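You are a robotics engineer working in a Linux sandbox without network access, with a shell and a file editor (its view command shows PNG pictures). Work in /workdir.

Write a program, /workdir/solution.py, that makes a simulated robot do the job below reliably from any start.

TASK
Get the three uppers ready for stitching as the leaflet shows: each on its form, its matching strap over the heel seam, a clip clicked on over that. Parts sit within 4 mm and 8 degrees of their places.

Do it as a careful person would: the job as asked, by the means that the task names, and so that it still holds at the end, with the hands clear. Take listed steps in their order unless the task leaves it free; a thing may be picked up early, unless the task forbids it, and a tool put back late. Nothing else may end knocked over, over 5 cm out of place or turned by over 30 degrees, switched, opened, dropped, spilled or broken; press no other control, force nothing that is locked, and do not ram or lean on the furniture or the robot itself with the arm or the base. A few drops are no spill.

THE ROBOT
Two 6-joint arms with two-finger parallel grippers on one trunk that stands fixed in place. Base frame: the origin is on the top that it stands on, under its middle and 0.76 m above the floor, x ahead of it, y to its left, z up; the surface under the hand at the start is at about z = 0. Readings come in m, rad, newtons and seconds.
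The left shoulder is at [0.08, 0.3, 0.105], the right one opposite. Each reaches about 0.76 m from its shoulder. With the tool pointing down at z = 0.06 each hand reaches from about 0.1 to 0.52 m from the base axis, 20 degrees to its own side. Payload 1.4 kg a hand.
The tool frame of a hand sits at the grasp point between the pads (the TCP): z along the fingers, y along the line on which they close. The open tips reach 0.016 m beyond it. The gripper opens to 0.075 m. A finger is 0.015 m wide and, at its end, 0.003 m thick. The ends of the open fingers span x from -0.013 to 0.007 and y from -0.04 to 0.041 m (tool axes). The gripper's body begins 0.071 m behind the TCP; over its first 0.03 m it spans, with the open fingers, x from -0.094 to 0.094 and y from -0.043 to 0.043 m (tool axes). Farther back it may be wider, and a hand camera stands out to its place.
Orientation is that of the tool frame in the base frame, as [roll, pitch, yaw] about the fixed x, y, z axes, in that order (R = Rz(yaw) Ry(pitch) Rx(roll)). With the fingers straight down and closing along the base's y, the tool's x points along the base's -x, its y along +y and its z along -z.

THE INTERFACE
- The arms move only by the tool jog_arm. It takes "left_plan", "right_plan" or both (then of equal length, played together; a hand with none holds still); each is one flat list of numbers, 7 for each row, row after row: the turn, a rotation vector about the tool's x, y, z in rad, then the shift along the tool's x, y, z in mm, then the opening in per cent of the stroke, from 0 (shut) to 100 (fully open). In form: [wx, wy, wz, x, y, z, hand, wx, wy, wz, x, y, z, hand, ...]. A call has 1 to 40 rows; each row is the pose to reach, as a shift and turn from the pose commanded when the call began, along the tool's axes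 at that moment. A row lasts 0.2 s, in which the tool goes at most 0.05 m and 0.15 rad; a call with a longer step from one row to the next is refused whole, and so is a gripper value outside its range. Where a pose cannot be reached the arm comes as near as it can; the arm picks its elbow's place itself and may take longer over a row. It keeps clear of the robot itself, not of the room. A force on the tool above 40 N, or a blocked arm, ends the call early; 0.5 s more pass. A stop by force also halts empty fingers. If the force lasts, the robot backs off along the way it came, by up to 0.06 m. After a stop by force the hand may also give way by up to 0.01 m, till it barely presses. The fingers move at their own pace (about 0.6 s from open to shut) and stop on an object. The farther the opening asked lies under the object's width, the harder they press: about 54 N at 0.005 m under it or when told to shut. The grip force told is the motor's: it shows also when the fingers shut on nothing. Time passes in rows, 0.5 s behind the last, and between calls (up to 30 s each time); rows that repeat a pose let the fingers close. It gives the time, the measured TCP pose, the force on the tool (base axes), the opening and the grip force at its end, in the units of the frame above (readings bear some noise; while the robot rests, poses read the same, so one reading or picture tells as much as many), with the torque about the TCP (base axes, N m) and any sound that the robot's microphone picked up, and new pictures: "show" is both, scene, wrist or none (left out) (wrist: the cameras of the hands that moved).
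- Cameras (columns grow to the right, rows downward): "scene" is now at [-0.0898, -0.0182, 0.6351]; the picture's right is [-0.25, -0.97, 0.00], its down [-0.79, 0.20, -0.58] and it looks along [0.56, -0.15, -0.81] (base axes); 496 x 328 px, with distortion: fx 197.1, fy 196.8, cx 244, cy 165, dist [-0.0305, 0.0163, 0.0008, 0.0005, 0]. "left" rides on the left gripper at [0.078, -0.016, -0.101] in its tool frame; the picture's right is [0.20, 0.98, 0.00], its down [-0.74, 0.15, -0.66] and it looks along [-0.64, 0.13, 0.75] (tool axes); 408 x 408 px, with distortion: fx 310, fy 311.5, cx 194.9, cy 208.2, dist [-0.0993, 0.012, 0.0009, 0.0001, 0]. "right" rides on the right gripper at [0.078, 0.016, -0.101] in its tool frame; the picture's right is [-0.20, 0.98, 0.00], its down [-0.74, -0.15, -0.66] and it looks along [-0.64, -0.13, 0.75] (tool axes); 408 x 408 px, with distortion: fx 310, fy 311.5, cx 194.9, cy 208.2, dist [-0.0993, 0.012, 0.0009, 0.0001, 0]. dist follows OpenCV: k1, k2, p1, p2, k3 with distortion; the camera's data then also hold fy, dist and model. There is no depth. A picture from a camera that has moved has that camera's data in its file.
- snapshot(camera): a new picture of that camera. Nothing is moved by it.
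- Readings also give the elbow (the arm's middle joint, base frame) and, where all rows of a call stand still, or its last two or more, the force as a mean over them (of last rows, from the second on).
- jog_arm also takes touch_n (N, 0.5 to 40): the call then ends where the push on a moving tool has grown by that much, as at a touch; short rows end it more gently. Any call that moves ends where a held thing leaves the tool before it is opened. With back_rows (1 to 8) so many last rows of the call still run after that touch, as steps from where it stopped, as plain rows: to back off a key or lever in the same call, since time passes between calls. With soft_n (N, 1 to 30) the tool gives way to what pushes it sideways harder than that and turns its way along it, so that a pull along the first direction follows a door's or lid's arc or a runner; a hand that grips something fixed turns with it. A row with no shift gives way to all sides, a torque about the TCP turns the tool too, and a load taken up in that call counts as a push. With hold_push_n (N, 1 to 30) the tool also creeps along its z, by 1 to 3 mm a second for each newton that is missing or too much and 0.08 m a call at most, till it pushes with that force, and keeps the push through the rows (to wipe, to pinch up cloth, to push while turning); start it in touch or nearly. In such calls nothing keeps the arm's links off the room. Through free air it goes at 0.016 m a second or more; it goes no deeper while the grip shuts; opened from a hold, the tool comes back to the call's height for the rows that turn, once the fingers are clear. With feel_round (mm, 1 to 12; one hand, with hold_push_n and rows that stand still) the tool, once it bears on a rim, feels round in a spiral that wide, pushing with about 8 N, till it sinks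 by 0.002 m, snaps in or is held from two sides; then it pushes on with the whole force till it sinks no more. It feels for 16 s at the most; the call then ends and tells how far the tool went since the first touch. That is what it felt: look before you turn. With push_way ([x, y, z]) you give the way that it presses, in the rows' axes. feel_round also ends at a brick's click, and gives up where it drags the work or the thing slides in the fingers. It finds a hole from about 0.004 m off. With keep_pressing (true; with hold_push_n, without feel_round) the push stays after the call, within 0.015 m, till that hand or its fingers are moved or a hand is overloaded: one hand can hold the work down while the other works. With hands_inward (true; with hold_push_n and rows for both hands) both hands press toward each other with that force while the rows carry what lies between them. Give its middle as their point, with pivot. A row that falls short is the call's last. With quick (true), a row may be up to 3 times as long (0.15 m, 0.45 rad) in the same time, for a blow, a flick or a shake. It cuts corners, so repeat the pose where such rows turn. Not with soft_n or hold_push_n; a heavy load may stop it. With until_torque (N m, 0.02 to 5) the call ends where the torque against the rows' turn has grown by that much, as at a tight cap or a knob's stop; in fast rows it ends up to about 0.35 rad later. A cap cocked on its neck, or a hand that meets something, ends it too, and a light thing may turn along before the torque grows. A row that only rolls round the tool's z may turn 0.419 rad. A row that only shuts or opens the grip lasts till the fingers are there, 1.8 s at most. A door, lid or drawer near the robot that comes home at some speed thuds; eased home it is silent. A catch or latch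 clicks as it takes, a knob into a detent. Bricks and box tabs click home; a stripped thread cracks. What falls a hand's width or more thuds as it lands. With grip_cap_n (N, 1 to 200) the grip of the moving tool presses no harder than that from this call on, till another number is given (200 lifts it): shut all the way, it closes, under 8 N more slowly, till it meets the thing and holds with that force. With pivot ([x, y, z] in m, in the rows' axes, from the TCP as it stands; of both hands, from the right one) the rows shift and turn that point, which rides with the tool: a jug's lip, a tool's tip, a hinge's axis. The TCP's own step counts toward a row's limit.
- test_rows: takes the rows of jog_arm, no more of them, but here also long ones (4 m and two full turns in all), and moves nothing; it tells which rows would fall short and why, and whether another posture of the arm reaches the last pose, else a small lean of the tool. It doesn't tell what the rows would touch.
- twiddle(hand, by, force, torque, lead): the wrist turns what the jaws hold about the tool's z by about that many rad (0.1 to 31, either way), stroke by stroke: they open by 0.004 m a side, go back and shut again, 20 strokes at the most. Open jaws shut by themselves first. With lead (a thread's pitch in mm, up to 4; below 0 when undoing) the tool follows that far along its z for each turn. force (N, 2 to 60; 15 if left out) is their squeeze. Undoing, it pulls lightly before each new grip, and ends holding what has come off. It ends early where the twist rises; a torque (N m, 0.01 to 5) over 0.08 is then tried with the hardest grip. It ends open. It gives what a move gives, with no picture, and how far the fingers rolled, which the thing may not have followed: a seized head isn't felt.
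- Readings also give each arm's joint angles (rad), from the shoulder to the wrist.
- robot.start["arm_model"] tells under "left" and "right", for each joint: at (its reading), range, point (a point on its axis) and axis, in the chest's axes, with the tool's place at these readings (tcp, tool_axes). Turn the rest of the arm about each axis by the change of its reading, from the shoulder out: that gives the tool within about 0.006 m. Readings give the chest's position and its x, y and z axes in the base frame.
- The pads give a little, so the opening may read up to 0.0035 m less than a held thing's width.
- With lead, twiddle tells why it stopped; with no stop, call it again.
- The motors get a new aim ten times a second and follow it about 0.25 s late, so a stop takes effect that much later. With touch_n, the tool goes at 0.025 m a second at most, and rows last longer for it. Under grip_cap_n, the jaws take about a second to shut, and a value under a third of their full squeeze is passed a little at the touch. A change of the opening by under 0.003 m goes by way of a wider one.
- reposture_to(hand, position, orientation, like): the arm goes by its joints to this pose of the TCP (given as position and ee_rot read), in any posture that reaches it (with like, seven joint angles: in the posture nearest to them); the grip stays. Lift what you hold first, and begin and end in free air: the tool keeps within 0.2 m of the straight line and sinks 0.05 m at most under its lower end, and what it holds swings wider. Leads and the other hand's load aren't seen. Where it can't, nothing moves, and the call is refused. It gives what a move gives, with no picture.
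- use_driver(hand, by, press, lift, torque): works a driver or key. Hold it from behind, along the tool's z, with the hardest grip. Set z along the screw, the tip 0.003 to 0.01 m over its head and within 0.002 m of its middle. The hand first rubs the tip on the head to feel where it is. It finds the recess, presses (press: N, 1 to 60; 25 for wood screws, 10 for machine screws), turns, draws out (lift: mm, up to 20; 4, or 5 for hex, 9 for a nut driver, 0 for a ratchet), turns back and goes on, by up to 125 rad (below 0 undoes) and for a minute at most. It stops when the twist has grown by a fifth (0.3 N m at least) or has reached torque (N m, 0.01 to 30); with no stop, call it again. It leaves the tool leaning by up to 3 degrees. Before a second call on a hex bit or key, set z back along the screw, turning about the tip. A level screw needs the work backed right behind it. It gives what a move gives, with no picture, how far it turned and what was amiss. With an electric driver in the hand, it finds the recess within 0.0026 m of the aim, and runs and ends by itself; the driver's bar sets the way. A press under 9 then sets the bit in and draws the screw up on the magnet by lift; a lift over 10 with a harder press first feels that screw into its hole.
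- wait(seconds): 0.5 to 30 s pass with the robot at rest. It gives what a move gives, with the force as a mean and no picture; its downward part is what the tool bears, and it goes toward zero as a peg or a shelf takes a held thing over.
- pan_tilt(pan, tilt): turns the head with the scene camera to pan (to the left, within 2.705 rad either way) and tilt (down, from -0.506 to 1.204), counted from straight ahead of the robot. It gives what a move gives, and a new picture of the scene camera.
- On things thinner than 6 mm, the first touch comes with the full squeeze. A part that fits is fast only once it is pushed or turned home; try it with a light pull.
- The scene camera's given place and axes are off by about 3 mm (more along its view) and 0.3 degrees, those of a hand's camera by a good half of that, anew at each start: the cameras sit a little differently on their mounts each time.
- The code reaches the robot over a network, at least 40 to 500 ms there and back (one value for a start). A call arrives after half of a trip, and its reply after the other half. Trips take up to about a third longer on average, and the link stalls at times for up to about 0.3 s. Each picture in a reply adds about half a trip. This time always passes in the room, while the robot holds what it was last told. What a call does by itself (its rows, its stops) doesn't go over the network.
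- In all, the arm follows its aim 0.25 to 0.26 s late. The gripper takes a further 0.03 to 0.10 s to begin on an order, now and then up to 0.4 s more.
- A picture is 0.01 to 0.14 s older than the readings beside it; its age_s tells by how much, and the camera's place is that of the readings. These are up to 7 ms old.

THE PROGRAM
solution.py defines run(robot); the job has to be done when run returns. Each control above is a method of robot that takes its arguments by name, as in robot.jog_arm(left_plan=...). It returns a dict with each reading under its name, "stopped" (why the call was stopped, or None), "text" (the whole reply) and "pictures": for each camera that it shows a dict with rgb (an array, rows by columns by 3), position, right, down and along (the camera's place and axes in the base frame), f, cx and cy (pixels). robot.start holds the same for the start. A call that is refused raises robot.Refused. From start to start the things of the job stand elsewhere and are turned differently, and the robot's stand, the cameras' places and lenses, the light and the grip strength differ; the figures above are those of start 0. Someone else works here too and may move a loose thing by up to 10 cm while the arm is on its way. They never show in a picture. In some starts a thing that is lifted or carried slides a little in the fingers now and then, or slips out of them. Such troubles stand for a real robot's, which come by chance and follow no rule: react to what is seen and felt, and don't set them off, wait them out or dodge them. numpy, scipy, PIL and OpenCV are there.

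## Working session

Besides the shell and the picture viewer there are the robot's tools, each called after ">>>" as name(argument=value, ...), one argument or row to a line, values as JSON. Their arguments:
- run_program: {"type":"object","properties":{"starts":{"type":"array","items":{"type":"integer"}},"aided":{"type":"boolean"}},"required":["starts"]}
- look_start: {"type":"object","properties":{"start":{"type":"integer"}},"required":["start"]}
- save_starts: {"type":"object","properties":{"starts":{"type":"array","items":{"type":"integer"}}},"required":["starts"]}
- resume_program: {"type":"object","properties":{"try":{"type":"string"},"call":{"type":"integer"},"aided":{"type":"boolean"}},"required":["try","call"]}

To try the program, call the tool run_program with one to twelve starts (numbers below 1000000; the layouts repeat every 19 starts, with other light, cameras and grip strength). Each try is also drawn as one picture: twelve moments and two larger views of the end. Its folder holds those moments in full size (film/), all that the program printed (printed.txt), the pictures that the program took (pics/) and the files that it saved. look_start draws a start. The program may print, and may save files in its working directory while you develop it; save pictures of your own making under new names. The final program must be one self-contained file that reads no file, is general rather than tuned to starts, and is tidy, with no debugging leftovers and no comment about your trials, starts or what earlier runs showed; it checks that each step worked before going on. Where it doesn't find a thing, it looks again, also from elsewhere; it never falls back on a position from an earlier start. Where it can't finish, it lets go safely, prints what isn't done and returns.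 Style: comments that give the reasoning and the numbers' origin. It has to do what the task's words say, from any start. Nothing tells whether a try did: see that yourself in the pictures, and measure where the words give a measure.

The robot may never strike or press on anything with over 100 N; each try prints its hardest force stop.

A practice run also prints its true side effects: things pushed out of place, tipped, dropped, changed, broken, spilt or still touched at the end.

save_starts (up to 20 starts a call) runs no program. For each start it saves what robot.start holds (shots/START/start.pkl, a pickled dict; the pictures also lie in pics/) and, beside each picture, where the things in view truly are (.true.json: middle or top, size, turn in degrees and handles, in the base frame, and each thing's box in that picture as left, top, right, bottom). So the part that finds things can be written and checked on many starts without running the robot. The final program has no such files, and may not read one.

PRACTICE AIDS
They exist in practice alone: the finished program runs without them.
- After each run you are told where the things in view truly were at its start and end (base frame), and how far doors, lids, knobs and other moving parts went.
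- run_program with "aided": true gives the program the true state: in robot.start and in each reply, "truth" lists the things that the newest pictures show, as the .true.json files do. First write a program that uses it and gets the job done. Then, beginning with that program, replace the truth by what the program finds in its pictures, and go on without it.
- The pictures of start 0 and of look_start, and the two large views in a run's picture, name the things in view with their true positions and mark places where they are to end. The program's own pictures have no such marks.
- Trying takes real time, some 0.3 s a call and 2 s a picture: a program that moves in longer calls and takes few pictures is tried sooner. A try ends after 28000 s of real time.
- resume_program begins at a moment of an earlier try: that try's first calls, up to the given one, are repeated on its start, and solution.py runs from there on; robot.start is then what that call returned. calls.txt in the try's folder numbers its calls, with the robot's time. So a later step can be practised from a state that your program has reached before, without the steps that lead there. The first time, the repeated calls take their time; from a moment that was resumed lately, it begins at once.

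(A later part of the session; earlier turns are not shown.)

View /workdir/v/a.png

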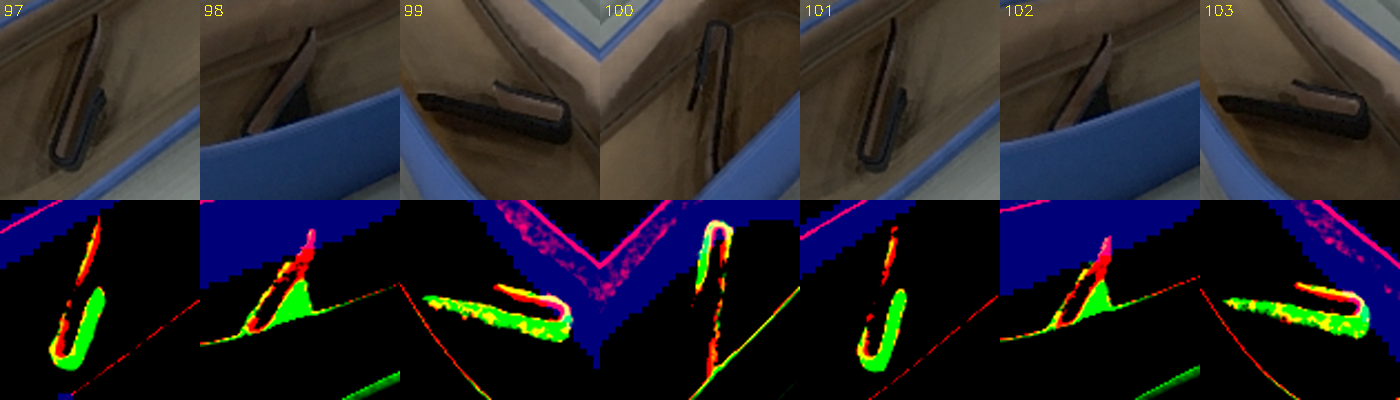

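```bash
cd /workdir && wc -l src/*.py && cat src/p8_watch.py
```

```text
   147 src/p1_geom.py
   161 src/p2_shapes.py
   254 src/p3_vision.py
   197 src/p4_belief.py
   189 src/p4b_kinds.py
   196 src/p5_motion.py
   197 src/p6_cell.py
   152 src/p7_plan.py
   221 src/p8_watch.py
   263 src/p9_job.py
  1977 total
# --------------------------------------------------------------------------------- watching

def along(reach):
    """Shifts along the edge that a part hangs on, so many mm to either side."""
    return np.outer(np.arange(-reach, reach + 1) * MM, [1, 0, 0])


def middle(part):
    return moved(part.pose(), part.mesh.middle)


def bearings(point, aside):
    """Yaws (degrees) for a look at a point: about so far aside from the right arm's line to it."""
    x, y, _ = point - SHOULDER["right"]
    return np.arctan2(y, x) / DEG + aside + np.array([0, -20, 20, -45, 45, -90, 90, 180])


class Watch:
    """Keeps the belief true with the hands' cameras."""

    def __init__(self, cell):
        self.cell, self.right = cell, cell.arms["right"]
        self.sweeps = Counter()

    def calibrate(self):
        """Views of the bolted board from several sides reveal the right arm's errors."""
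        cell, arm, board = self.cell, self.right, self.cell.board
        board.loosen(spread(4, 4, 0.1, 0.05, 0.05, 0.5))
        arm.opening, seen = STROKE, 0
        for yaw, x, y in [(90, 0, -0.05), (130, 0.06, -0.04), (175, 0.06, -0.06), (60, -0.12, -0.05),
                          (5, -0.05, -0.05), (50, 0.02, -0.1)]:
            arm.travel(board.pose() @ shift(x, y, 0.13) @ pointing(yaw, 12))
            cell.snap(arm)
            poses = [board.pose() @ turn(Z, angle * DEG) for angle in range(-9, 10, 3)]
            seen += (seen and not cell.look(arm, board, again=True)
                     or cell.search(cell.view, arm.camera, board, [Guess(None, None, poses, grid_of(0.04, 0.04))]))
        if seen < 3:
            board.lose()
            raise Trouble("the hand's camera does not see the board")

    def hooks(self, part, T):
        """How a strap or clip may hang that was at pose T or right above: the same way round, moved along its edge."""
        # The holder's slots are 47 mm apart; a heel's rim curves away 5 mm from its seam.
        return [Guess(place.base, ON_EDGE, [place.rest], along(5 if place.base.kind else 20)) for place in berths(self.cell, part)
                if np.linalg.norm((place.pose() - T)[:2, 3]) < 0.04 and apart(place.pose(), T)[1] < 1]

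    def guesses(self, part, spot):
        """How a big part may rest near a spot: on its form, level, or leaning on something."""
        guesses = [Guess(place.base, place.footing, [place.rest], along(0))
                   for place in berths(self.cell, part) if np.linalg.norm(place.pose()[:3, 3] - spot) < 0.05]
        relief = Relief(self.cell.others(part))
        height, shifts = float(spot[2] + relief.sunk(spot[None], relief.exact)), grid_of(0.06, 0.06)

        def poses(height, tilts):
            return [resting(part, shift(*spot) @ turn(Z, yaw * DEG) @ turn(Y, tilt * DEG) @ shift(*-part.mesh.middle), height)
                    for yaw in np.arange(0, 360, 7.5) for tilt in tilts]

        guesses += [Guess(None, ON_TABLE, poses(level, [0]), shifts) for level in {0., height}]
        return guesses + ([Guess(None, ASTRAY, poses(height, [-15, 15]), shifts)] if part.kind else [])

    def refind(self, arm, part):
        """Search the last picture round where a part was."""
        guesses = self.guesses(part, middle(part)) if part.big else self.hooks(part, part.pose())
        if not self.cell.search(self.cell.view, arm.camera, part, guesses):
            part.lose()
            raise Trouble(f"the {part.name} is not where it was")

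    def locate(self, arm, part):
        """Make sure in a new picture where a part is that the hand is about to take, and what it rests on."""
        expected, things = part.pose(), [thing for thing in part.lineage()[::-1] if thing is not self.cell.board]
        for thing in things:
            thing.loosen()
        missing = self.cell.look(arm, *things)
        for thing in things:
            if thing in missing and thing.sigma is not FALLEN:  # that may lie out of sight; the grip will tell
                self.refind(arm, thing)
        if any(apart(expected, part.pose()) > [0.025, 15 * DEG]):
            raise Trouble(f"the {part.name} has moved")

    def check_hold(self, arm, base=None):
        """See how the held part sits in the fingers, and where the thing is that it goes on."""
        cell, part = self.cell, arm.held
        bases = [] if base in (None, cell.board) else [base]
        for thing in [part] + bases:
            thing.loosen()
        missing = cell.look(arm, part, *bases, lenient=[part, *bases])
        if part in missing:  # it slides down between the pads and swings about them
            poses = [shift(z=0.01) @ turn(Y, angle * DEG) @ shift(z=-0.01) @ part.local() for angle in range(-30, 31, 6)]
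            slides = np.outer(np.arange(-0.6, 0.1, 0.02) * np.ptp(part.mesh.points[:, 2]), [0, 0, 1])
            if not cell.search(cell.view, arm.camera, part, [Guess(arm.tool, part.sigma, poses, slides)]):
                raise Trouble(f"the {part.name} is not seen in the fingers")
        part.sigma = part.kind.slip
        for thing in bases + (cell.riders(base) if base in cell.uppers.values() else []):
            if thing in missing:
                self.refind(arm, thing)
                raise Trouble(f"the {thing.name} has moved")

    def inspect(self, upper):
        """Look at an upper on its form and at what hangs on its heel; if in doubt, from other sides too."""
        cell, arm, seat = self.cell, self.right, seat_of(self.cell, upper)
        doubtful = [upper] + cell.riders(upper)
        covered = [cell.straps[upper.paint]] if any(thing.kind is CLIP_KIND for thing in doubtful) else []
        # From the side a strap stands out against the background; from a little behind, the form's tag shows too.
        for yaws in [(20, 160, 90), (160, 20, 90), (65, 115, 90)]:
            if doubtful and arm.gaze((seat.pose() @ HOOK[upper.paint])[:3, 3], 0.17, heading(seat.pose()) / DEG + np.array(yaws)):
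                for thing in doubtful:  # with more freedom, a missing strap would be fitted to the heel itself
                    thing.loosen(ON_EDGE if thing.kind is STRAP_KIND else LET_GO)
                missing = cell.look(arm, *doubtful, lenient=covered)
                doubtful = [thing for thing in doubtful if thing in missing]
        for rider in cell.riders(upper):
            rider.sigma = ON_EDGE
        if seat.holds(upper):
            upper.put(cell.board, levelled(upper.local(), BOARD_TOP * MM), ON_FORM)
        for thing in doubtful:
            self.refind(arm, thing)

    def inspect_all(self):
        for upper in self.cell.uppers.values():
            if upper.parent is self.cell.board:
                self.inspect(upper)

    def survey_holder(self, wanted):
        """See which way the holder faces and where these parts hang, from more sides if the fingers hide one."""
        cell, arm, holder = self.cell, self.right, self.cell.holder
        views = [holder.pose() @ turn(Z, side * DEG) @ shift(-0.04, 0, 0.12) @ pointing(0, 10) for side in range(-150, 180, 60)]
        arm.opening = STROKE
        for T in sorted(views, key=lambda T: -arm.margin(arm.within_reach(T)))[:3]:
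            wanted = [part for part in wanted if not part.known()]
            if wanted:
                arm.travel(T)
                cell.look(arm)
                self.refind(arm, holder)
            for part in wanted:
                cell.search(cell.view, arm.camera, part, [Guess(holder, ON_EDGE, STRAP_SLOTS, along(20))]
                            if part.lost_at is None else self.hooks(part, part.lost_at))

    def revisit(self, part):
        """A strap or clip that was lost right over an edge may still hang there."""
        for base, sigma, (rest,), _ in self.hooks(part, part.lost_at)[:1]:
            if base is self.cell.holder:
                self.survey_holder([part])
            else:
                part.put(base, rest, sigma)
                with contextlib.suppress(Trouble):
                    self.inspect(base)

    def identify(self, part, spot):
        """Search two close pictures round a spot for a big part; the second looks across what the first has shown."""
        cell, arm, yaws = self.cell, self.right, bearings(spot, 0)
        for _ in range(2):
            part.parent = part.anchor = None
            if not arm.gaze(spot, 0.25, yaws):
                return False
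            cell.look(arm)
            if not cell.search(cell.view, arm.camera, part, self.guesses(part, spot)):
                return False
            spot, yaws = middle(part), heading(part.pose()) / DEG + np.array([20, -20, 160, -160, 50, -50, 130, -130])
        return True

    def pinpoint(self, part, spot):
        """Work out how a fallen strap or clip lies near a spot, from a picture from above and three from the sides."""
        cell, arm, sights = self.cell, self.right, []
        for aside, lean in [(90, -20), (100, 5), (0, 5), (-100, 5)]:
            if arm.gaze(spot, 0.21, bearings(spot, aside), lean):
                cell.look(arm)
                if not sights:
                    near = [blob for blob in cell.blobs(cell.view, arm.camera, part, 6) if np.linalg.norm(blob - spot) < 0.05]
                    if not near:
                        return False
                    spot = near[0]
                sights.append(cell.sight(cell.view, arm.camera, part))
        if not any(one.back[2, :3] @ other.back[2, :3] < np.cos(20 * DEG) for one, other in itertools.combinations(sights, 2)):
            return False  # views so much alike tell no depth
        relief = Relief(cell.others(part))
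        T, support = likeliest(sights, part, spot, relief)
        points = moved(T, part.mesh.points)
        # In mm², a part in the open gets 200 to 500, one against its own colour about 110.  And it must rest on something.
        if support < 70 or relief.sunk(points, relief.widened) < -8 * MM:
            return False
        part.put(None, up(T, max(relief.sunk(points, relief.narrowed), 0)), FALLEN)
        return True

    def sweep(self, part):
        """Go over the table with the right hand's camera, outward from where the part was; each time from another side."""
        cell, arm, tried = self.cell, self.right, []
        aside, lean = [(90, -15), (0, 5), (-90, 5)][self.sweeps[part] % 3]
        last = (cell.board if part.big else cell.holder).pose() if part.lost_at is None else part.lost_at
        # A small part hardly bounces farther than 0.15 m, and someone may move it by 0.1 m more.
        origin, reach = last[:3, 3] * [1, 1, 0], 1 if part.big else 0.25 + 0.05 * self.sweeps[part]
        for point in [origin] + sorted(bench(cell, 0.14), key=lambda point: np.linalg.norm(point - origin)):
            if np.linalg.norm(point - origin) < reach and arm.gaze(point, 0.29, bearings(point, aside), lean):
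                cell.look(arm)
                blobs = [spot for spot in cell.blobs(cell.view, arm.camera, part, 24 if part.big else 6)
                         if np.linalg.norm(spot - origin) < reach and all(np.linalg.norm(spot - old) > 0.025 for old in tried)]
                for spot in blobs[:2]:
                    tried.append(spot)
                    if (self.identify if part.big else self.pinpoint)(part, spot):
                        return
        self.sweeps[part] += 1
        raise Trouble(f"the {part.name} is nowhere to be seen")

    def sunken(self, part):
        relief = Relief(self.cell.others(part))
        return relief.sunk(moved(part.pose(), part.mesh.points), relief.narrowed) > 5 * MM

    def seek(self, part):
        """Find a part that is not known, or the thing that it rests on."""
        part = part.lineage()[-1]
        if part.big:
            self.cell.find(part)
            # The head's camera takes it to lie on the table; where it would sink into something, it lies on that.
            if part.known() and self.sunken(part) and not self.identify(part, middle(part)):
                part.lose()
        elif part.lost_at is None:
            self.survey_holder([strap for strap in self.cell.straps.values() if strap.lost_at is None])
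        else:
            self.revisit(part)
        if not part.known():
            self.sweep(part)
```

```bash
cd /workdir && cat src/p9_job.py
```

```text
# ---------------------------------------------------------------------------------- the job

class Job:
    TRIES = 24  # searches and moves that one step may take, stops on the way and failed ones included
    FUMBLES = 3  # troubles with a part in the fingers after which it is set down and taken anew

    def __init__(self, robot):
        self.cell = Cell(robot)
        self.watch = Watch(self.cell)
        self.calibrated = self.reviewed = False
        self.fast = set()  # the clips that have clicked on
        self.failed = defaultdict(list)  # for each part, the last grips in a row that got no hold of it
        self.futile = defaultdict(list)  # and those that held it, but not so that it could go where it was meant to
        self.errands = []  # parts that must be moved out of the way first, and where to
        self.fumbles = 0  # troubles since the held part was taken

    # -- taking and putting

    def take(self, arm, part, grip):
        cell, kind, fallen = self.cell, part.kind, part.sigma is FALLEN
        first, second = (0.07, 0.03) if fallen else kind.hovers  # it may lie between things that are 55 mm high

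        def goal(height=0.):
            T = part.pose() @ grip.pose
            return up(T, height + min(Relief(cell.others(part)).lift(T, grip), kind.give))

        for other in set(cell.arms.values()) - {arm}:
            other.park()
        arm.opening = grip.opening
        arm.travel(goal(first))
        self.watch.locate(arm, part)
        self.failed[part].append(grip)  # till it has worked
        for height in (first, second)[not fallen:]:
            arm.settle(arm.within_reach(goal(height)), 1.5 * MM)
        self.watch.locate(arm, part)
        stride = 3.5 * MM if fallen else second / 4
        left = arm.lower(goal(), stride, 9 * MM)
        if left > stride:
            raise Trouble(f"the fingers met something {left / MM:.0f} mm before the {part.name}")
        if part.big:
            self.watch.locate(arm, part)
        if not fallen:  # there the fingertips may stand on the table
            arm.settle(goal(), 1.5 * MM if part.big else 0.9 * MM)
        before, origin = arm.tool.pose(), place_of(cell, part)
        arm.grip(0)
        if abs(arm.width / grip.span - 1) > 0.3:
            trouble = Trouble(f"the fingers closed to {arm.width / MM:.1f} mm on the {part.name}")
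            if fallen and not origin.base and arm.width > MM:  # any hold will do to get it to where it is easier to take
                arm.held, arm.grasp, self.fumbles = part, grip._replace(span=arm.width), self.FUMBLES
                part.put(arm.tool, inverse(grip.hold), ASTRAY)
            else:
                arm.grip(grip.opening)
            raise trouble
        # The pads centre the part and turn it flat against them.  How far a slanted one rolls is uncertain,
        # and so is whether a jerk of the hand, of up to 4 mm, came before they had hold or after.
        errors = np.array([gap(T, part.pose() @ grip.pose) for T in (before, arm.tool.pose())]) * [1, 0, 1, 0, 1, 0]
        roll = apart(grip.pose, grip.hold)[1] * np.array([0, 0.03, 0, 0.8, 0, 0.2])
        arm.held, arm.grasp, self.fumbles = part, grip, 0
        part.put(arm.tool, step(errors.mean(0)) @ inverse(grip.hold), np.linalg.norm([kind.slip, roll, errors.std(0)], axis=0))
        if not self.lift_off(arm, origin):
            self.let_go(arm, origin)
            self.watch.inspect(origin.base)
            raise Trouble(f"the {origin.base.name} came along with the {part.name}")
        self.fast.discard(part)
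        if fallen:
            arm.rise(0.075 - kind.approach[0][0])
        self.watch.check_hold(arm)
        self.failed[part].clear()

    def lift_off(self, arm, place):
        """Raise the held part and tell whether it came free.  If an upper comes along, both go down again."""
        start, height, base = arm.tool.pose(), arm.held.kind.approach[0][0], place.base
        if base and base.kind is UPPER_KIND:
            arm.draw_up(0.027, place.pose())  # 5 mm more than a strap's short leg
            base.loosen()
            if base in self.cell.look(arm, base):
                arm.lower(start, 3 * MM)
                return False
            height -= 0.027
        arm.rise(height)
        return True

    def put(self, arm, place):
        cell, part, kind = self.cell, arm.held, arm.held.kind
        pressed, clicks = kind is CLIP_KIND and place.base in cell.uppers.values(), cell.clicks

        def goal(height=0., back=0.):
            return up(place.pose() @ shift(y=-back) @ place.release @ inverse(part.local()), height)

        arm.travel(goal(*kind.approach[0]))
        if place.base:  # the table is found by touch alone
            self.watch.check_hold(arm, place.base)
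            for offsets in kind.approach[1:]:
                arm.settle(arm.within_reach(goal(*offsets)), 0.8 * MM)
                self.watch.check_hold(arm, place.base)
            arm.settle(goal(*kind.approach[-1]), 0.8 * MM)
        lift = Relief(cell.others(part)).lift(goal(), arm.grasp)
        if lift > kind.fall or arm.margin(goal()) < -JOINT_MARGIN:
            raise Trouble(f"the {part.name} has slid too far in the fingers")
        if pressed:  # a clip clicks at about 5 N; it gets up to 16
            arm.lower(goal(-4 * MM), kind.stride, 18 * MM)
            home = cell.clicks > clicks
        else:  # the others fall the last bit
            home = arm.lower(goal(max(lift, 0.5 * MM)), kind.stride) < 6 * MM or not place.base
        if not home and self.lift_off(arm, place):  # what holds against a pull is home too
            part.sigma = LET_GO
            raise Trouble(f"the {part.name} did not go home")
        if pressed:
            self.fast.add(part)
        self.let_go(arm, place)

    def let_go(self, arm, place):
        part, arm.held = arm.held, None
        part.put(place.base, place.rest, place.footing)
        arm.grip(arm.grasp.opening)
        if place.footing is FALLEN:  # it topples as it is let go, so it must be looked for
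            part.lose()
            self.failed[part].clear()
        arm.rise(0.05 if part.big else 0.03)

    def put_away(self, arm):
        """Free the hand: hang the part up or, if it keeps giving trouble, set it on the table as it is held."""
        cell, part = self.cell, arm.held
        places = spots(cell, part, part.kind.rests + [part.pose() @ shift(*inverse(part.pose())[:3, 3])])
        self.put(arm, Planner(cell, part).next_move(places + (perches(cell, part) if self.fumbles < self.FUMBLES else []))[2])

    # -- the steps

    def goals(self, part, upper):
        if part is upper:
            return [seat_of(self.cell, upper)]
        # An upper may sit 1.5 mm to one side on its form.  The strap goes halfway between its seam and the
        # form's middle, and the clip halfway between the seam and the strap, so that each is close to both.
        hook = HOOK[upper.paint]
        if part.kind is STRAP_KIND:
            return [Place(upper, hook @ shift(gap(upper.local() @ hook, SEAT[upper.paint] @ hook)[X] / 2), ON_EDGE)]
        seat = hook @ shift(*gap(hook, self.cell.straps[upper.paint].local())[:2] / 2) @ CLIP_SEAT
        return [Place(upper, seat @ turn(Z, way), ON_EDGE) for way in (0, np.pi)]

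    def advance(self, part, goals, check):
        """Do what is due next to get the part to one of the places that `goals` lists, and then `check`."""
        self.reviewed = False
        arm = next((arm for arm in self.cell.arms.values() if arm.held), None)
        if arm and (arm.held is not part or self.fumbles >= self.FUMBLES):
            self.put_away(arm)
        elif not part.known():
            if self.watch.sweeps[part]:  # it may be hidden by an upper that is not where it is believed
                self.watch.inspect_all()
            self.watch.seek(part)
        else:
            places, aim = goals(), None
            if not arm:
                try:
                    if len(self.failed[part]) >= 2 and self.make_room(part):
                        return
                    arm, grip, aim = Planner(self.cell, part).next_move(places, self.failed[part] + self.futile[part])
                except Trouble:
                    self.make_room(part)
                    part.lose()  # a new look may show it otherwise
                    raise
                self.take(arm, part, grip)
            place = Planner(self.cell, part).next_move(places)[2]
            self.put(arm, place)
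            if place in places:
                check()
            elif aim and aim.base is not place.base:
                self.futile[part].append(arm.grasp)

    def make_room(self, part):
        """For a part that has fallen into or against an upper: plan to set that aside and get the part off the board."""
        cell = self.cell
        near = {upper: np.linalg.norm(moved(upper.pose(), upper.mesh.points) - middle(part), axis=1).min()
                for upper in cell.uppers.values() if upper.parent is cell.board}
        if part.sigma is not FALLEN or min(near.values(), default=1) > 0.11:  # so far the hand's body reaches
            return False
        upper = min(near, key=near.get)
        self.errands = [(upper, lambda: spots(cell, upper, upper.kind.rests)),
                        (part, lambda: perches(cell, part) + spots(cell, part, part.kind.rests))]
        self.failed[part].clear()
        part.lose()  # it may roll when the upper is gone
        return True

    def step(self, text, part, upper):
        return text, functools.partial(self.advance, part, lambda: self.goals(part, upper), lambda: self.watch.inspect(upper))

    def prepare(self):
        cell = self.cell
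        cell.find(cell.board, cell.holder, *cell.uppers.values())
        if not cell.board.known():
            raise Trouble("the head's camera does not see the board")
        self.watch.calibrate()
        self.calibrated = True

    def review(self):
        self.watch.inspect_all()
        self.reviewed = True

    def open_steps(self):
        """What is left to do, in the leaflet's order: a text and an action for each step."""
        cell = self.cell
        if not self.calibrated:
            yield "finding the board", self.prepare
        if not cell.holder.known():
            yield "finding the holder", functools.partial(self.watch.seek, cell.holder)
        for part, goals in self.errands:
            yield f"the {part.name} out of the way", functools.partial(self.advance, part, goals, lambda: self.errands.pop(0))
        for paint in (BLACK, BLUE, RED):  # black first: that clears the table beside the board
            upper = cell.uppers[paint]
            if not seat_of(cell, upper).holds(upper):
                yield self.step(f"the {upper.name} on its form", upper, upper)
        bare = [upper for upper in cell.uppers.values() if not self.fast & set(cell.riders(upper))]
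        for upper in bare:  # red first: its strap may need a stop on a free heel
            strap = cell.straps[upper.paint]
            if not Place(upper, HOOK[upper.paint], ON_EDGE).holds(strap):
                yield self.step(f"the {strap.name} over its seam", strap, upper)
        for upper in bare:
            free = [clip for clip in cell.clips if clip not in self.fast or clip.parent not in cell.uppers.values()]
            clip = max(free, key=lambda clip: clip.parent is not cell.holder)  # one that is on its way comes first
            yield self.step(f"a clip on the {upper.name}", clip, upper)
        if not self.reviewed:
            yield "the last look at all three", self.review

    def attempt(self, action):
        """Run an action; after trouble, draw the hands up."""
        try:
            action()
        except Trouble as trouble:
            print(f"Trouble: {trouble}.")
            self.fumbles += 1
            for part in self.cell.things:
                if part.sigma is FALLEN:  # the fingers may have shoved it
                    part.lose()
            for arm in self.cell.arms.values():
                height = arm.tool.pose()[2, 3]
                if height < 0.11:
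                    with contextlib.suppress(Trouble):
                        arm.rise(max(0.04, 0.09 - height))  # clear of the 60 mm high heels

    def work(self):
        tries = Counter()
        for text, action in iter(lambda: next(self.open_steps(), None), None):
            tries[text] += 1
            if tries[text] > self.TRIES:
                return
            self.attempt(action)

    def finish(self):
        for arm in self.cell.arms.values():
            for _ in range(5):
                if arm.held:
                    self.attempt(functools.partial(self.put_away, arm))
            self.attempt(arm.park)
        left = ([text for text, _ in self.open_steps()]
                or [f"the {strap.name} is not seen under its clip" for strap in self.cell.straps.values() if not strap.known()])
        print(f"Not done: {'; '.join(left)}." if left else "All three uppers are ready for stitching.")


def run(robot):
    job = Job(robot)
    try:
        job.work()
    finally:
        job.finish()
```

```bash
cd /workdir && cat src/p3_vision.py src/p4_belief.py
```

```text
# --------------------------------------------------------------------------------- pictures

class View:
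    """A picture, its lens, and for each paint a map (0 to 1) of how much a pixel looks like it."""

    def __init__(self, picture):
        self.rgb = picture["rgb"].astype(np.float32)
        self.size = np.array(self.rgb.shape[1::-1])
        self.focal = np.array([picture["f"], picture.get("fy", picture["f"])])
        self.centre = np.array([picture["cx"], picture["cy"]])
        self.dist = np.array(picture.get("dist", np.zeros(5)), float)
        # Light and colour cast vary, so colours count relative to the grey table and board,
        # which are the brighter pixels without much colour.
        image = cv2.GaussianBlur(self.rgb, (0, 0), 0.6)
        some = image[::3, ::3].reshape(-1, 3) + 1
        grey = (some.mean(1) > np.median(some.mean(1))) & (some.max(1) < 1.45 * some.min(1))
        image /= np.median(some[grey] if grey.sum() > 200 else some, 0)
        r, g, b = np.moveaxis(np.log(image + 0.06), 2, 0)
        # Each ramp spans the gap between that paint's colour ratio and the next paint's.
        red, blue = ramp(r - g, 0.35, 0.75), ramp(b - r, 0.45, 0.9)
        yellow = ramp(g - b - 1.5 * np.maximum(r - g, 0), 0.12, 0.45)  # wood is redder than a clip
        warm = ramp(r - b, 0.15, 0.5)
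        self.darkness = ramp(-np.log(image.mean(2) + 0.03), 0.2, 2.0)
        dark = self.darkness * (1 - red) * (1 - blue)
        tan = ramp(r - g, 0.07, 0.18) * (1 - red) * ramp(b - g, -0.2, -0.1)  # and yellower than a strap's inner face
        self.maps = np.stack([yellow, red, blue, dark * (1 - 0.7 * warm), warm * (1 - red) * (1 - yellow),
                              tan, dark * (1 - warm)]).astype(np.float32)

    def pixel(self, points):
        """Where points in the camera's axes show in the picture."""
        depth = np.maximum(points[..., 2], 1e-3)
        x, y = points[..., 0] / depth, points[..., 1] / depth
        k1, k2, p1, p2, _ = self.dist
        r = x * x + y * y
        radial = 1 + k1 * r + k2 * r * r
        return self.centre + self.focal * np.stack([x * radial + 2 * p1 * x * y + p2 * (r + 2 * x * x),
                                                    y * radial + p1 * (r + 2 * y * y) + 2 * p2 * x * y], -1)

    def areas(self, paint):
        """A paint's map without the doubtful: shadows reach 0.45 in that of black, and nothing else looks yellow or blue."""
        return ramp(self.maps[paint], *((0.1, 0.4) if paint in (YELLOW, BLUE) else (0.4, 0.7)))

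    def rays(self, pixels):
        flat = (np.asarray(pixels, float).reshape(-1, 1, 2) - self.centre) / self.focal
        flat = cv2.undistortPoints(flat, np.eye(3), self.dist) if len(flat) else flat
        return np.c_[flat.reshape(-1, 2), np.ones(len(flat))]

    def shows(self, points):
        pixel = self.pixel(points)
        ahead = np.hypot(points[..., 0], points[..., 1]) < 1.8 * points[..., 2]  # the lens model holds so far
        return ahead & (pixel > 3).all(-1) & (pixel < self.size - 4).all(-1)


def cast(items, rays):
    """Depth, paint and item number of what each ray meets first; items are (mesh, pose) pairs."""
    depth, paint, owner = np.full(len(rays), 9.), np.full(len(rays), PLAIN), np.full(len(rays), -1)
    for number, (mesh, T) in enumerate(items):
        points = moved(T, mesh.points)
        near = np.arange(len(rays))
        if points[:, 2].min() > 0.01:
            flat = points[:, :2] / points[:, 2:]
            near = np.flatnonzero(((rays[:, :2] >= flat.min(0)) & (rays[:, :2] <= flat.max(0))).all(1))
        if not len(near) or points[:, 2].max() < 0.01:
            continue
        # A ray meets a triangle if it is a sum of its corners with no negative weight.
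        a, b, c = points[mesh.faces.T]
        duals = np.stack([np.cross(b, c), np.cross(c, a), np.cross(a, b)])
        volume = (duals[0] * a).sum(1)
        front = np.flatnonzero(volume < -1e-15)
        duals = (duals[:, front] / volume[front, None]).astype(np.float32)
        some = rays[near].astype(np.float32)
        ray, face = np.nonzero((some @ duals[0].T >= 0) & (some @ duals[1].T >= 0) & (some @ duals[2].T >= 0))
        z = 1 / (some[ray] * duals.sum(0)[face]).sum(1)
        order = np.argsort(-z)  # the nearest hit is written last
        order = order[z[order] < depth[near[ray[order]]]]
        hit = near[ray[order]]
        depth[hit], paint[hit], owner[hit] = z[order], mesh.paint[front[face[order]]], number
    return depth, paint, owner


class Outline:
    """Points, about 3 px apart, on the colour borders that one of the items should show."""

    def __init__(self, view, items, number):
        mesh, T = items[number]
        points = moved(T, mesh.points)
        front = np.linalg.det(points[mesh.faces]) < 0
        a, b = mesh.sides.T
        edges = mesh.edges[(front[a] != front[b]) | (front[a] & (mesh.paint[a] != mesh.paint[b]))]
        start, end = points[edges.T]
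        length = np.minimum(np.linalg.norm(view.pixel(end) - view.pixel(start), axis=1), 450) / 3
        marks = np.arange(0.5, length.sum())
        edge = np.minimum(np.searchsorted(np.cumsum(length), marks), len(length) - 1)
        along = (end - start)[edge]
        spots = end[edge] - along * ((np.cumsum(length)[edge] - marks) / length[edge])[:, None]
        along, spots = along[view.shows(spots)], spots[view.shows(spots)]
        normal = (view.pixel(spots + along * 1e-3) - view.pixel(spots))[:, ::-1] * [-1, 1]
        normal /= np.linalg.norm(normal, axis=1)[:, None] + 1e-12
        rays, aside = spots / spots[:, 2:], np.c_[normal / view.focal, np.zeros(len(spots))]
        probes = np.vstack([rays + px * aside for px in (0, -0.8, 0.8, -1.9, 1.9, -4, 4)])
        depth, paint, owner = [answer.reshape(7, -1) for answer in cast(items, probes)]
        key, other, flip = paint[1:3].min(0), paint[1:3].max(0), paint[2] < paint[1]
        # A border counts if nothing hides it, its two sides differ and its paint is wider than the
        # blur.  Under 4 px the paint's hue may be lost, and black or wood beside something tan or
        # unsure may not show a border: missing those proves nothing.
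        wide, wider = [np.where(flip, paint[k + 1], paint[k]) == key for k in (3, 5)]
        sure = wide & wider & (~np.isin(other, (TAN, UNSURE)) | (key < BLACK))
        keep = ((depth[0] > spots[:, 2] - 1.2 * MM) & (depth[1:3].min(0) > spots[:, 2] - 8 * MM)
                & (owner[1:3] == number).any(0) & (key != other) & (key <= FINGER) & (other != FINGER)
                & (wide | (key == BLACK)))
        normal[flip] *= -1  # it points out of the key paint
        self.view, self.key, self.normal, self.sure = view, key[keep], normal[keep], sure[keep]
        self.dim = (((key == RED) | (key == BLUE)) & ~wider & (other != BLACK))[keep]
        self.points = moved(inverse(T), spots[keep])
        self.slack = np.maximum(1, 0.35 * MM * view.focal[0] / spots[keep, 2])  # px; the meshes are true to 0.35 mm
        self.found, self.clear = view.pixel(spots[keep]), np.zeros(keep.sum())

    def search(self, reach):
        """Find each border in the picture, within about `reach` px, and how clear it is (0 to 1)."""
        if not len(self.key):
            return
        offsets = np.arange(-int(2 * reach) - 8, int(2 * reach) + 9) * 0.5
        lines = self.found[:, None] + offsets[:, None] * self.normal[:, None]
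        tangent = self.normal[:, None, ::-1] * [1, -1]

        def sample(image, which):
            return sum(cv2.remap(image, (lines[which] + d * tangent[which]).astype(np.float32), None,
                                 cv2.INTER_LINEAR, borderMode=cv2.BORDER_REPLICATE) for d in (-1, 0, 1)) / 3

        # The paint's map tells which border is meant ...
        likeness = np.zeros(lines.shape[:2])
        for key in np.unique(self.key):
            likeness[self.key == key] = sample(self.view.maps[key], self.key == key)
        if self.dim.any():
            likeness[self.dim] = np.maximum(likeness[self.dim], 0.8 * sample(self.view.darkness, self.dim))
        drop = likeness[:, 5:-11] - likeness[:, 11:-5]
        row = np.arange(len(lines))
        at = np.argmax(drop * np.exp(-0.5 * (offsets[8:-8] / reach) ** 2), 1)
        clear, at = ramp(drop[row, at], 0.05, 0.3), at + 8
        # ... and the steepest change of the plain colours tells where it is, without the map's bias.
        rgb = sample(self.view.rgb, row)
        profile = (rgb * (rgb[row, at + 4] - rgb[row, at - 4])[:, None]).sum(2)
        slope = np.zeros_like(profile)
        slope[:, 2:-2] = profile[:, 4:] + profile[:, 3:-1] - profile[:, 1:-3] - profile[:, :-4]
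        at += np.argmax(slope[row[:, None], at[:, None] + np.arange(-4, 5)], 1) - 4
        before, peak, after = slope[row, at - 1], slope[row, at], slope[row, at + 1]
        offset = offsets[at] + 0.25 * np.clip((before - after) / np.minimum(before - 2 * peak + after, -1e-6), -2, 2)
        self.found = self.found + offset[:, None] * self.normal
        self.clear = clear * (peak >= np.maximum(before, after))

    def misses(self, T):
        """By how many px the item at pose T misses the borders, and how a step of it changes that."""
        spots = moved(T, self.points)
        pixel = self.view.pixel(spots)
        slope = np.stack([((self.view.pixel(spots + 1e-6 * axis) - pixel) * self.normal).sum(1)
                          for axis in T[:3, :3].T], 1) * 1e6
        return ((pixel - self.found) * self.normal).sum(1), np.c_[slope, np.cross(self.points, slope)]


def scan(view, items, shifts, hidden):
    """How well the items' paints match the picture at each shift (camera axes); 1 is a full match."""
    points = np.vstack([moved(T, mesh.points) for mesh, T in items])
    if points[:, 2].min() < 0.02:
        return np.full(len(shifts), -1.)
    flat = points[:, :2] / points[:, 2:]
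    low, high = flat.min(0), flat.max(0)
    pitch = np.sqrt((high - low).prod()) / 22  # some 250 rays hit the items
    x, y = np.meshgrid(*[np.arange(a - 2 * pitch, b + 2.5 * pitch, pitch) for a, b in zip(low, high)])
    rays = np.c_[x.ravel(), y.ravel(), np.ones(x.size)]
    depth, paint, _ = cast(items, rays)
    near = cv2.erode(depth.reshape(x.shape), np.ones((5, 5))).ravel()
    spots = rays * np.where(depth < 9, depth, near)[:, None]
    score, total = np.zeros(len(shifts)), 0.
    for key in np.unique(paint[paint < FINGER]):
        # The paint should show on its own area and not in a ring round it.  Small patches count
        # by the root of their area, so that a tag or a strap still tells which way a thing faces.
        own = paint == key
        ring = cv2.dilate(own.reshape(x.shape).astype(np.uint8), np.ones((5, 5))).ravel() > 0
        ring &= ~own & ((paint != UNSURE) | (key < BLACK))
        tried = spots[own | ring][None] + shifts[:, None]
        u, v = np.moveaxis(np.clip(view.pixel(tried) + 0.5, 0, view.size - 1).astype(int), 2, 0)
        likeness = view.areas(key)[v, u]
        votes = np.where(own[own | ring], 1.5 * likeness - 0.5, -likeness) * view.shows(tried) * ~hidden[v, u]
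        score += votes.sum(1) / np.sqrt(own.sum())
        total += np.sqrt(own.sum())
    return score / max(total, 1)


class Sight:
    """What one picture says about a fallen part, given the depth and paint that the known things should show.

    A pixel votes 1 if it has the part's paint and no known thing explains that, and -1 if it has another."""

    def __init__(self, view, eye, part, depth, paint):
        self.view, self.back, self.mesh = view, inverse(eye), part.mesh.placed(shift(*-part.mesh.middle))
        alike = np.isin(paint, [part.paint, FINGER, UNSURE] if part.paint in (BLACK, WOOD) else [part.paint])
        self.explained, self.depth = cv2.dilate(np.float32(alike), np.ones((5, 5))), cv2.erode(depth, np.ones((5, 5)))
        self.maps = {TAN: 2 * view.areas(TAN) - 1, part.paint: np.minimum(2 * view.areas(part.paint) - 1, 1 - self.explained)}

    def votes(self, paint, pixels, depth):
        """The votes for a paint at these rows of pixels and this depth; none against where something hides it."""
        votes, front = [cv2.remap(image, pixels.astype(np.float32), None, cv2.INTER_LINEAR)
                        for image in (self.maps[paint], self.depth)]
        return np.where(front < depth - 0.012, np.maximum(votes, 0), votes)

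    def support(self, centre, attitudes, shifts, pitch):
        """The sum of the votes (mm²) over the part's area, for each attitude and each shift from the centre."""
        here, radius = moved(self.back, centre), np.linalg.norm(self.mesh.points, axis=1).max() + pitch
        disc = cube(radius, pitch, 2)
        disc = here + disc[np.hypot(*disc.T) < radius] @ np.linalg.svd(here[None])[2][1:]
        paints = np.array([cast([(self.mesh, self.back @ shift(*centre) @ T)], disc / disc[:, 2:])[1] for T in attitudes])
        centres = moved(self.back, centre + shifts)[:, None]
        pixels = self.view.pixel(disc) - self.view.pixel(here) + self.view.pixel(centres)
        return (pitch / MM) ** 2 * sum((paints == key).astype(np.float32) @ self.votes(key, pixels, centres[..., 2]).T
                                       for key in self.maps)


# How a fallen part may lie: heading anywhere, tipped over or leaning, and rolled about its length.
ATTITUDES = np.array([turn(Z, yaw * DEG) @ turn(Y, tipped * DEG) @ turn(Z, roll * DEG) for yaw in range(0, 360, 15)
                      for tipped in (0, 25, 50, 70, 90, 110, 135, 160) for roll in range(0, 360 if tipped else 1, 45)])


def likeliest(sights, part, spot, relief):
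    """The pose near a spot and above the relief that the sights support best, and its support."""
    ends = sights[0].mesh.points[::5]

    def support(centre, attitudes, shifts, pitch):
        corners = centre + moved(attitudes, ends)
        sunk = np.array([relief.sunk(corners + offset, relief.narrowed) for offset in shifts]).T
        # Heights are true to 2.5 mm; each millimetre deeper in the floor costs a tenth of a part's area.
        return (np.mean([sight.support(centre, attitudes, shifts, pitch) for sight in sights], 0)
                - 30 * np.maximum(sunk / MM - 2.5, 0))

    points = spot + cube(0.03, 0.003)  # the centre is about where most sights agree on the paint
    seen = [(sight, moved(sight.back, points)[None]) for sight in sights]
    agreed = sum(sight.votes(part.paint, sight.view.pixel(there), there[..., 2]) for sight, there in seen)
    agreed = np.maximum(agreed, 0) * (relief.sunk(points[:, None], relief.narrowed) < 0)
    centre = points[gaussian_filter(agreed.reshape(21, 21, 21), 1.5).argmax()]
    shifts, picks, found = cube(0.015, 0.003), [], []
    coarse = support(centre, ATTITUDES, shifts, 1.5 * MM)
    for k in np.argsort(-coarse.max(1)):
        if len(picks) < 6 and all(apart(ATTITUDES[k], ATTITUDES[other])[1] > 35 * DEG for other in picks):
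            picks.append(k)
    for k in picks:
        attitude, point = ATTITUDES[k], centre + shifts[coarse[k].argmax()]
        for angle, pitch in [(7, 1.2 * MM), (5, 0.9 * MM), (3, 0.6 * MM)]:
            turned = np.array([attitude @ step(np.r_[0, 0, 0, way * [1, 1, 2] * angle * DEG]) for way in cube(1, 1)])
            fine = support(point, turned, cube(2 * pitch, pitch), MM)
            best = np.unravel_index(fine.argmax(), fine.shape)
            attitude, point = turned[best[0]], point + cube(2 * pitch, pitch)[best[1]]
        found.append((shift(*point) @ attitude @ shift(*-part.mesh.middle), fine.max()))
    return max(found, key=lambda hit: hit[1])


# ----------------------------------------------------------------------------------- belief

def spread(x, y, z, about_x, about_y, about_z):
    """Standard deviations of a pose, given in mm and degrees."""
    return np.r_[np.array([x, y, z]) * MM, np.array([about_x, about_y, about_z]) * DEG]


class Belief:
    """The filter's state: small corrections to the arms, cameras and parts, and their covariance."""

    def __init__(self):
        self.x, self.P = np.zeros(0), np.zeros((0, 0))

    def add(self, sigma):
        slots = slice(len(self.x), len(self.x) + len(sigma))
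        self.x, self.P = np.pad(self.x, (0, len(sigma))), np.pad(self.P, (0, len(sigma)))
        self.fade(slots, np.diag(sigma))
        return slots

    def fade(self, slots, root, keep=0.):
        """Forget what is known of these corrections, but for the share `keep`; `root` is that of their covariance."""
        self.x[slots] *= keep
        self.P[slots] *= keep
        self.P[:, slots] *= keep
        self.P[slots, slots] += root @ root.T * (1 - keep ** 2)

    def updated(self, information, pull):
        return self.x + np.linalg.solve(np.eye(len(self.x)) + self.P @ information, self.P @ pull)


class Part:
    """A rigid thing.  Its pose is its parent's, then `anchor`, then the filter's correction."""

    def __init__(self, belief, name, mesh=None, paint=None, kind=None):
        self.belief, self.name, self.mesh, self.paint, self.kind = belief, name, mesh, paint, kind
        self.big = kind in (None, UPPER_KIND)
        self.parent, self.anchor, self.lost_at = None, None, None  # no anchor: not found yet, or lost
        self.slots, self.sigma = belief.add(np.zeros(6)), np.zeros(6)

    def put(self, parent, anchor, sigma):
        """`sigma` tells how far it may be off, along and about the parent's axes."""
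        self.parent, self.anchor, self.sigma = parent, anchor, sigma
        self.belief.fade(self.slots, np.kron(np.eye(2), anchor[:3, :3].T) * sigma)

    def loosen(self, sigma=None):
        """Allow for its having moved since the last picture."""
        self.put(self.parent, self.local(), self.sigma if sigma is None else sigma)

    def lose(self):
        if self.known():
            self.lost_at = self.pose()
        self.parent, self.anchor = None, None

    def local(self, x=None):
        return self.anchor @ step((self.belief.x if x is None else x)[self.slots])

    def pose(self, x=None):
        return self.parent.pose(x) @ self.local(x) if self.parent else self.local(x)

    def lineage(self):
        return [self] + (self.parent.lineage() if self.parent else [])

    def known(self):
        return all(part.anchor is not None for part in self.lineage())


class Tool(Part):
    """A hand where it truly is, from the joint readings.

    An arm's error is explained to half a millimetre by a shifted and tilted base, an offset
    at each joint and a sag of the elbow and the wrist; the rest is `play`, which changes slowly
    with the posture."""

    PLAY = np.diag(spread(0.6, 0.6, 0.6, 0.2, 0.2, 0.2))

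    def __init__(self, belief, side):
        super().__init__(belief, side + " hand")
        self.side, self.anchor, self.joints = side, np.eye(4), np.zeros(6)
        self.play = self.slots
        belief.add(np.r_[spread(3, 3, 3, 0.8, 0.8, 0.5), np.array([1.5, 1.5, 2, 2, 3, 3, 1, 0.3, 0.3]) * DEG])
        self.slots = slice(self.play.start, len(belief.x))
        belief.fade(self.play, self.PLAY)

    def read(self, T):
        joints = solve_joints(self.side, T)
        self.belief.fade(self.play, self.PLAY, keep=np.exp(-np.sum((joints - self.joints) ** 2)))
        self.joints = joints

    def errors(self, joints, x=None):
        """The poses of the play and of the base, and how far each joint is off its reading."""
        play, base, offsets, sag = np.split((self.belief.x if x is None else x)[self.slots], [6, 12, 18])
        # The levers that gravity has on the elbow and the two wrist joints.
        forearm, hand, roll = joints[..., 1:3].sum(-1), joints[..., 1:4].sum(-1), joints[..., 4]
        levers = np.zeros_like(joints)
        levers[..., 2:5] = np.stack([np.sin(forearm - FOREARM_BEND), np.sin(hand) * np.cos(roll),
                                     np.cos(hand) * np.sin(roll)], -1)
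        return step(play), step(base), offsets + np.r_[0, 0, sag, 0] * levers

    def true_pose(self, joints, x=None):
        play, base, off = self.errors(joints, x)
        return base @ chain(self.side, joints + off)[-1] @ play

    def local(self, x=None):
        return self.true_pose(self.joints, x)

    def joints_for(self, T):
        """The joint readings at which the hand truly is at pose T, or at each of a stack of poses."""
        play, base, _ = self.errors(self.joints)
        joints = solve_joints(self.side, inverse(base) @ T @ inverse(play))
        return joints - self.errors(joints)[2]


class Fit:
    """The filter's update for one picture: `subjects` are fitted, `others` only hide them."""

    # Blur and the meshes' own errors limit what one picture can tell about a part.
    FLOOR = spread(0.2, 0.2, 0.2, 0.15, 0.15, 0.15)

    def __init__(self, view, camera, subjects, others, start=None):
        """`start` is a pose in the camera's axes for the first subject, to begin the fit from."""
        belief = camera.belief
        self.belief, self.view, self.camera, self.subjects = belief, view, camera, subjects

        def poses(x, parts):
            back = inverse(camera.pose(x))
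            return [back @ part.pose(x) for part in parts]

        gains = self.gains(camera, poses)
        x = belief.x
        if start is not None:
            weighed = gains[0].T / (10 * self.FLOOR) ** 2
            x = belief.updated(weighed @ gains[0], weighed @ gap(poses(x, subjects)[0], start))
        reaches = [None] * len(subjects)
        for lap in itertools.count():
            items = list(zip([part.mesh for part in subjects + others], poses(x, subjects + others)))
            self.outlines = [Outline(view, items, k) for k in range(len(subjects))]
            for k, outline in enumerate(self.outlines):
                if lap == 0:  # search as far as the belief leaves open
                    slopes = outline.misses(items[k][1])[1] @ gains[k]
                    doubt = np.sqrt(np.max(((slopes @ belief.P) * slopes).sum(1), initial=0))
                    reaches[k] = np.clip(2 * doubt, 3, 12 if start is None else 7)
                else:
                    reaches[k] = max(2, 0.7 * reaches[k])
                outline.search(reaches[k])
            for _ in range(3):
                self.information, pull = self.evidence(poses(x, subjects), gains, reaches)
                x = belief.updated(self.information, pull + self.information @ (x - belief.x))
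            if lap > 1 and max(reaches) == 2:
                break
        self.x = x
        self.shown, self.matched = {}, {}
        for part, outline, T in zip(subjects, self.outlines, poses(x, subjects)):
            matched = (abs(outline.misses(T)[0]) < outline.slack) & (outline.clear > 0.3)
            self.shown[part], self.matched[part] = np.sum(matched | outline.sure), np.sum(matched)

    def gains(self, camera, poses):
        """How each correction moves each subject as the camera sees it."""
        x = self.belief.x
        gains = np.zeros((len(self.subjects), 6, len(x)))
        backs = [inverse(T) for T in poses(x, self.subjects)]
        for link in {link for part in self.subjects + [camera] for link in part.lineage()}:
            for slot in range(link.slots.start, link.slots.stop):
                nudged = x + 1e-4 * (np.arange(len(x)) == slot)
                for k, T in enumerate(poses(nudged, self.subjects)):
                    D = (backs[k] @ T) * 1e4
                    gains[k, :, slot] = D[0, 3], D[1, 3], D[2, 3], D[2, 1], D[0, 2], D[1, 0]
        return gains

    def evidence(self, poses, gains, reaches):
        information, pull = 0, 0
        for outline, T, gain, reach in zip(self.outlines, poses, gains, reaches):
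            miss, slope = outline.misses(T)
            # Borders scatter by 0.5 px; far ones are mostly wrong ones and count little.
            weight = outline.clear / (1 + (miss / outline.slack / max(0.4, 0.2 * reach)) ** 2) / (0.5 * outline.slack) ** 2
            # Blur may also move all of a part's borders outward, by 0.2 px.
            slope = np.c_[slope, np.ones(len(miss))]
            sharp = slope.T @ (slope * weight[:, None])
            soften = np.linalg.inv(np.eye(7) + sharp * np.r_[self.FLOOR, 0.2] ** 2)
            information += gain.T @ (soften @ sharp)[:6, :6] @ gain
            pull -= gain.T @ (soften @ slope.T @ (weight * miss))[:6]
        return information, pull

    def share(self, part):
        """The share of the part's borders that the picture bears out; a few borders prove nothing."""
        return self.matched.get(part, 0) / max(self.shown.get(part, 0), 12)

    def convinces(self, part):
        """A right fit has a share of over 0.7, in deep shade 0.58, and a wrong one under 0.5.

        But a bare heel's own outline bears out up to 0.67 of a strap, and a strap that is there over 0.8."""
        return self.share(part) > (0.7 if part.kind is STRAP_KIND and part.parent and part.parent.kind else 0.55)

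    def accept(self):
        P = np.linalg.solve(np.eye(len(self.x)) + self.belief.P @ self.information, self.belief.P)
        self.belief.x, self.belief.P = self.x, (P + P.T) / 2
```

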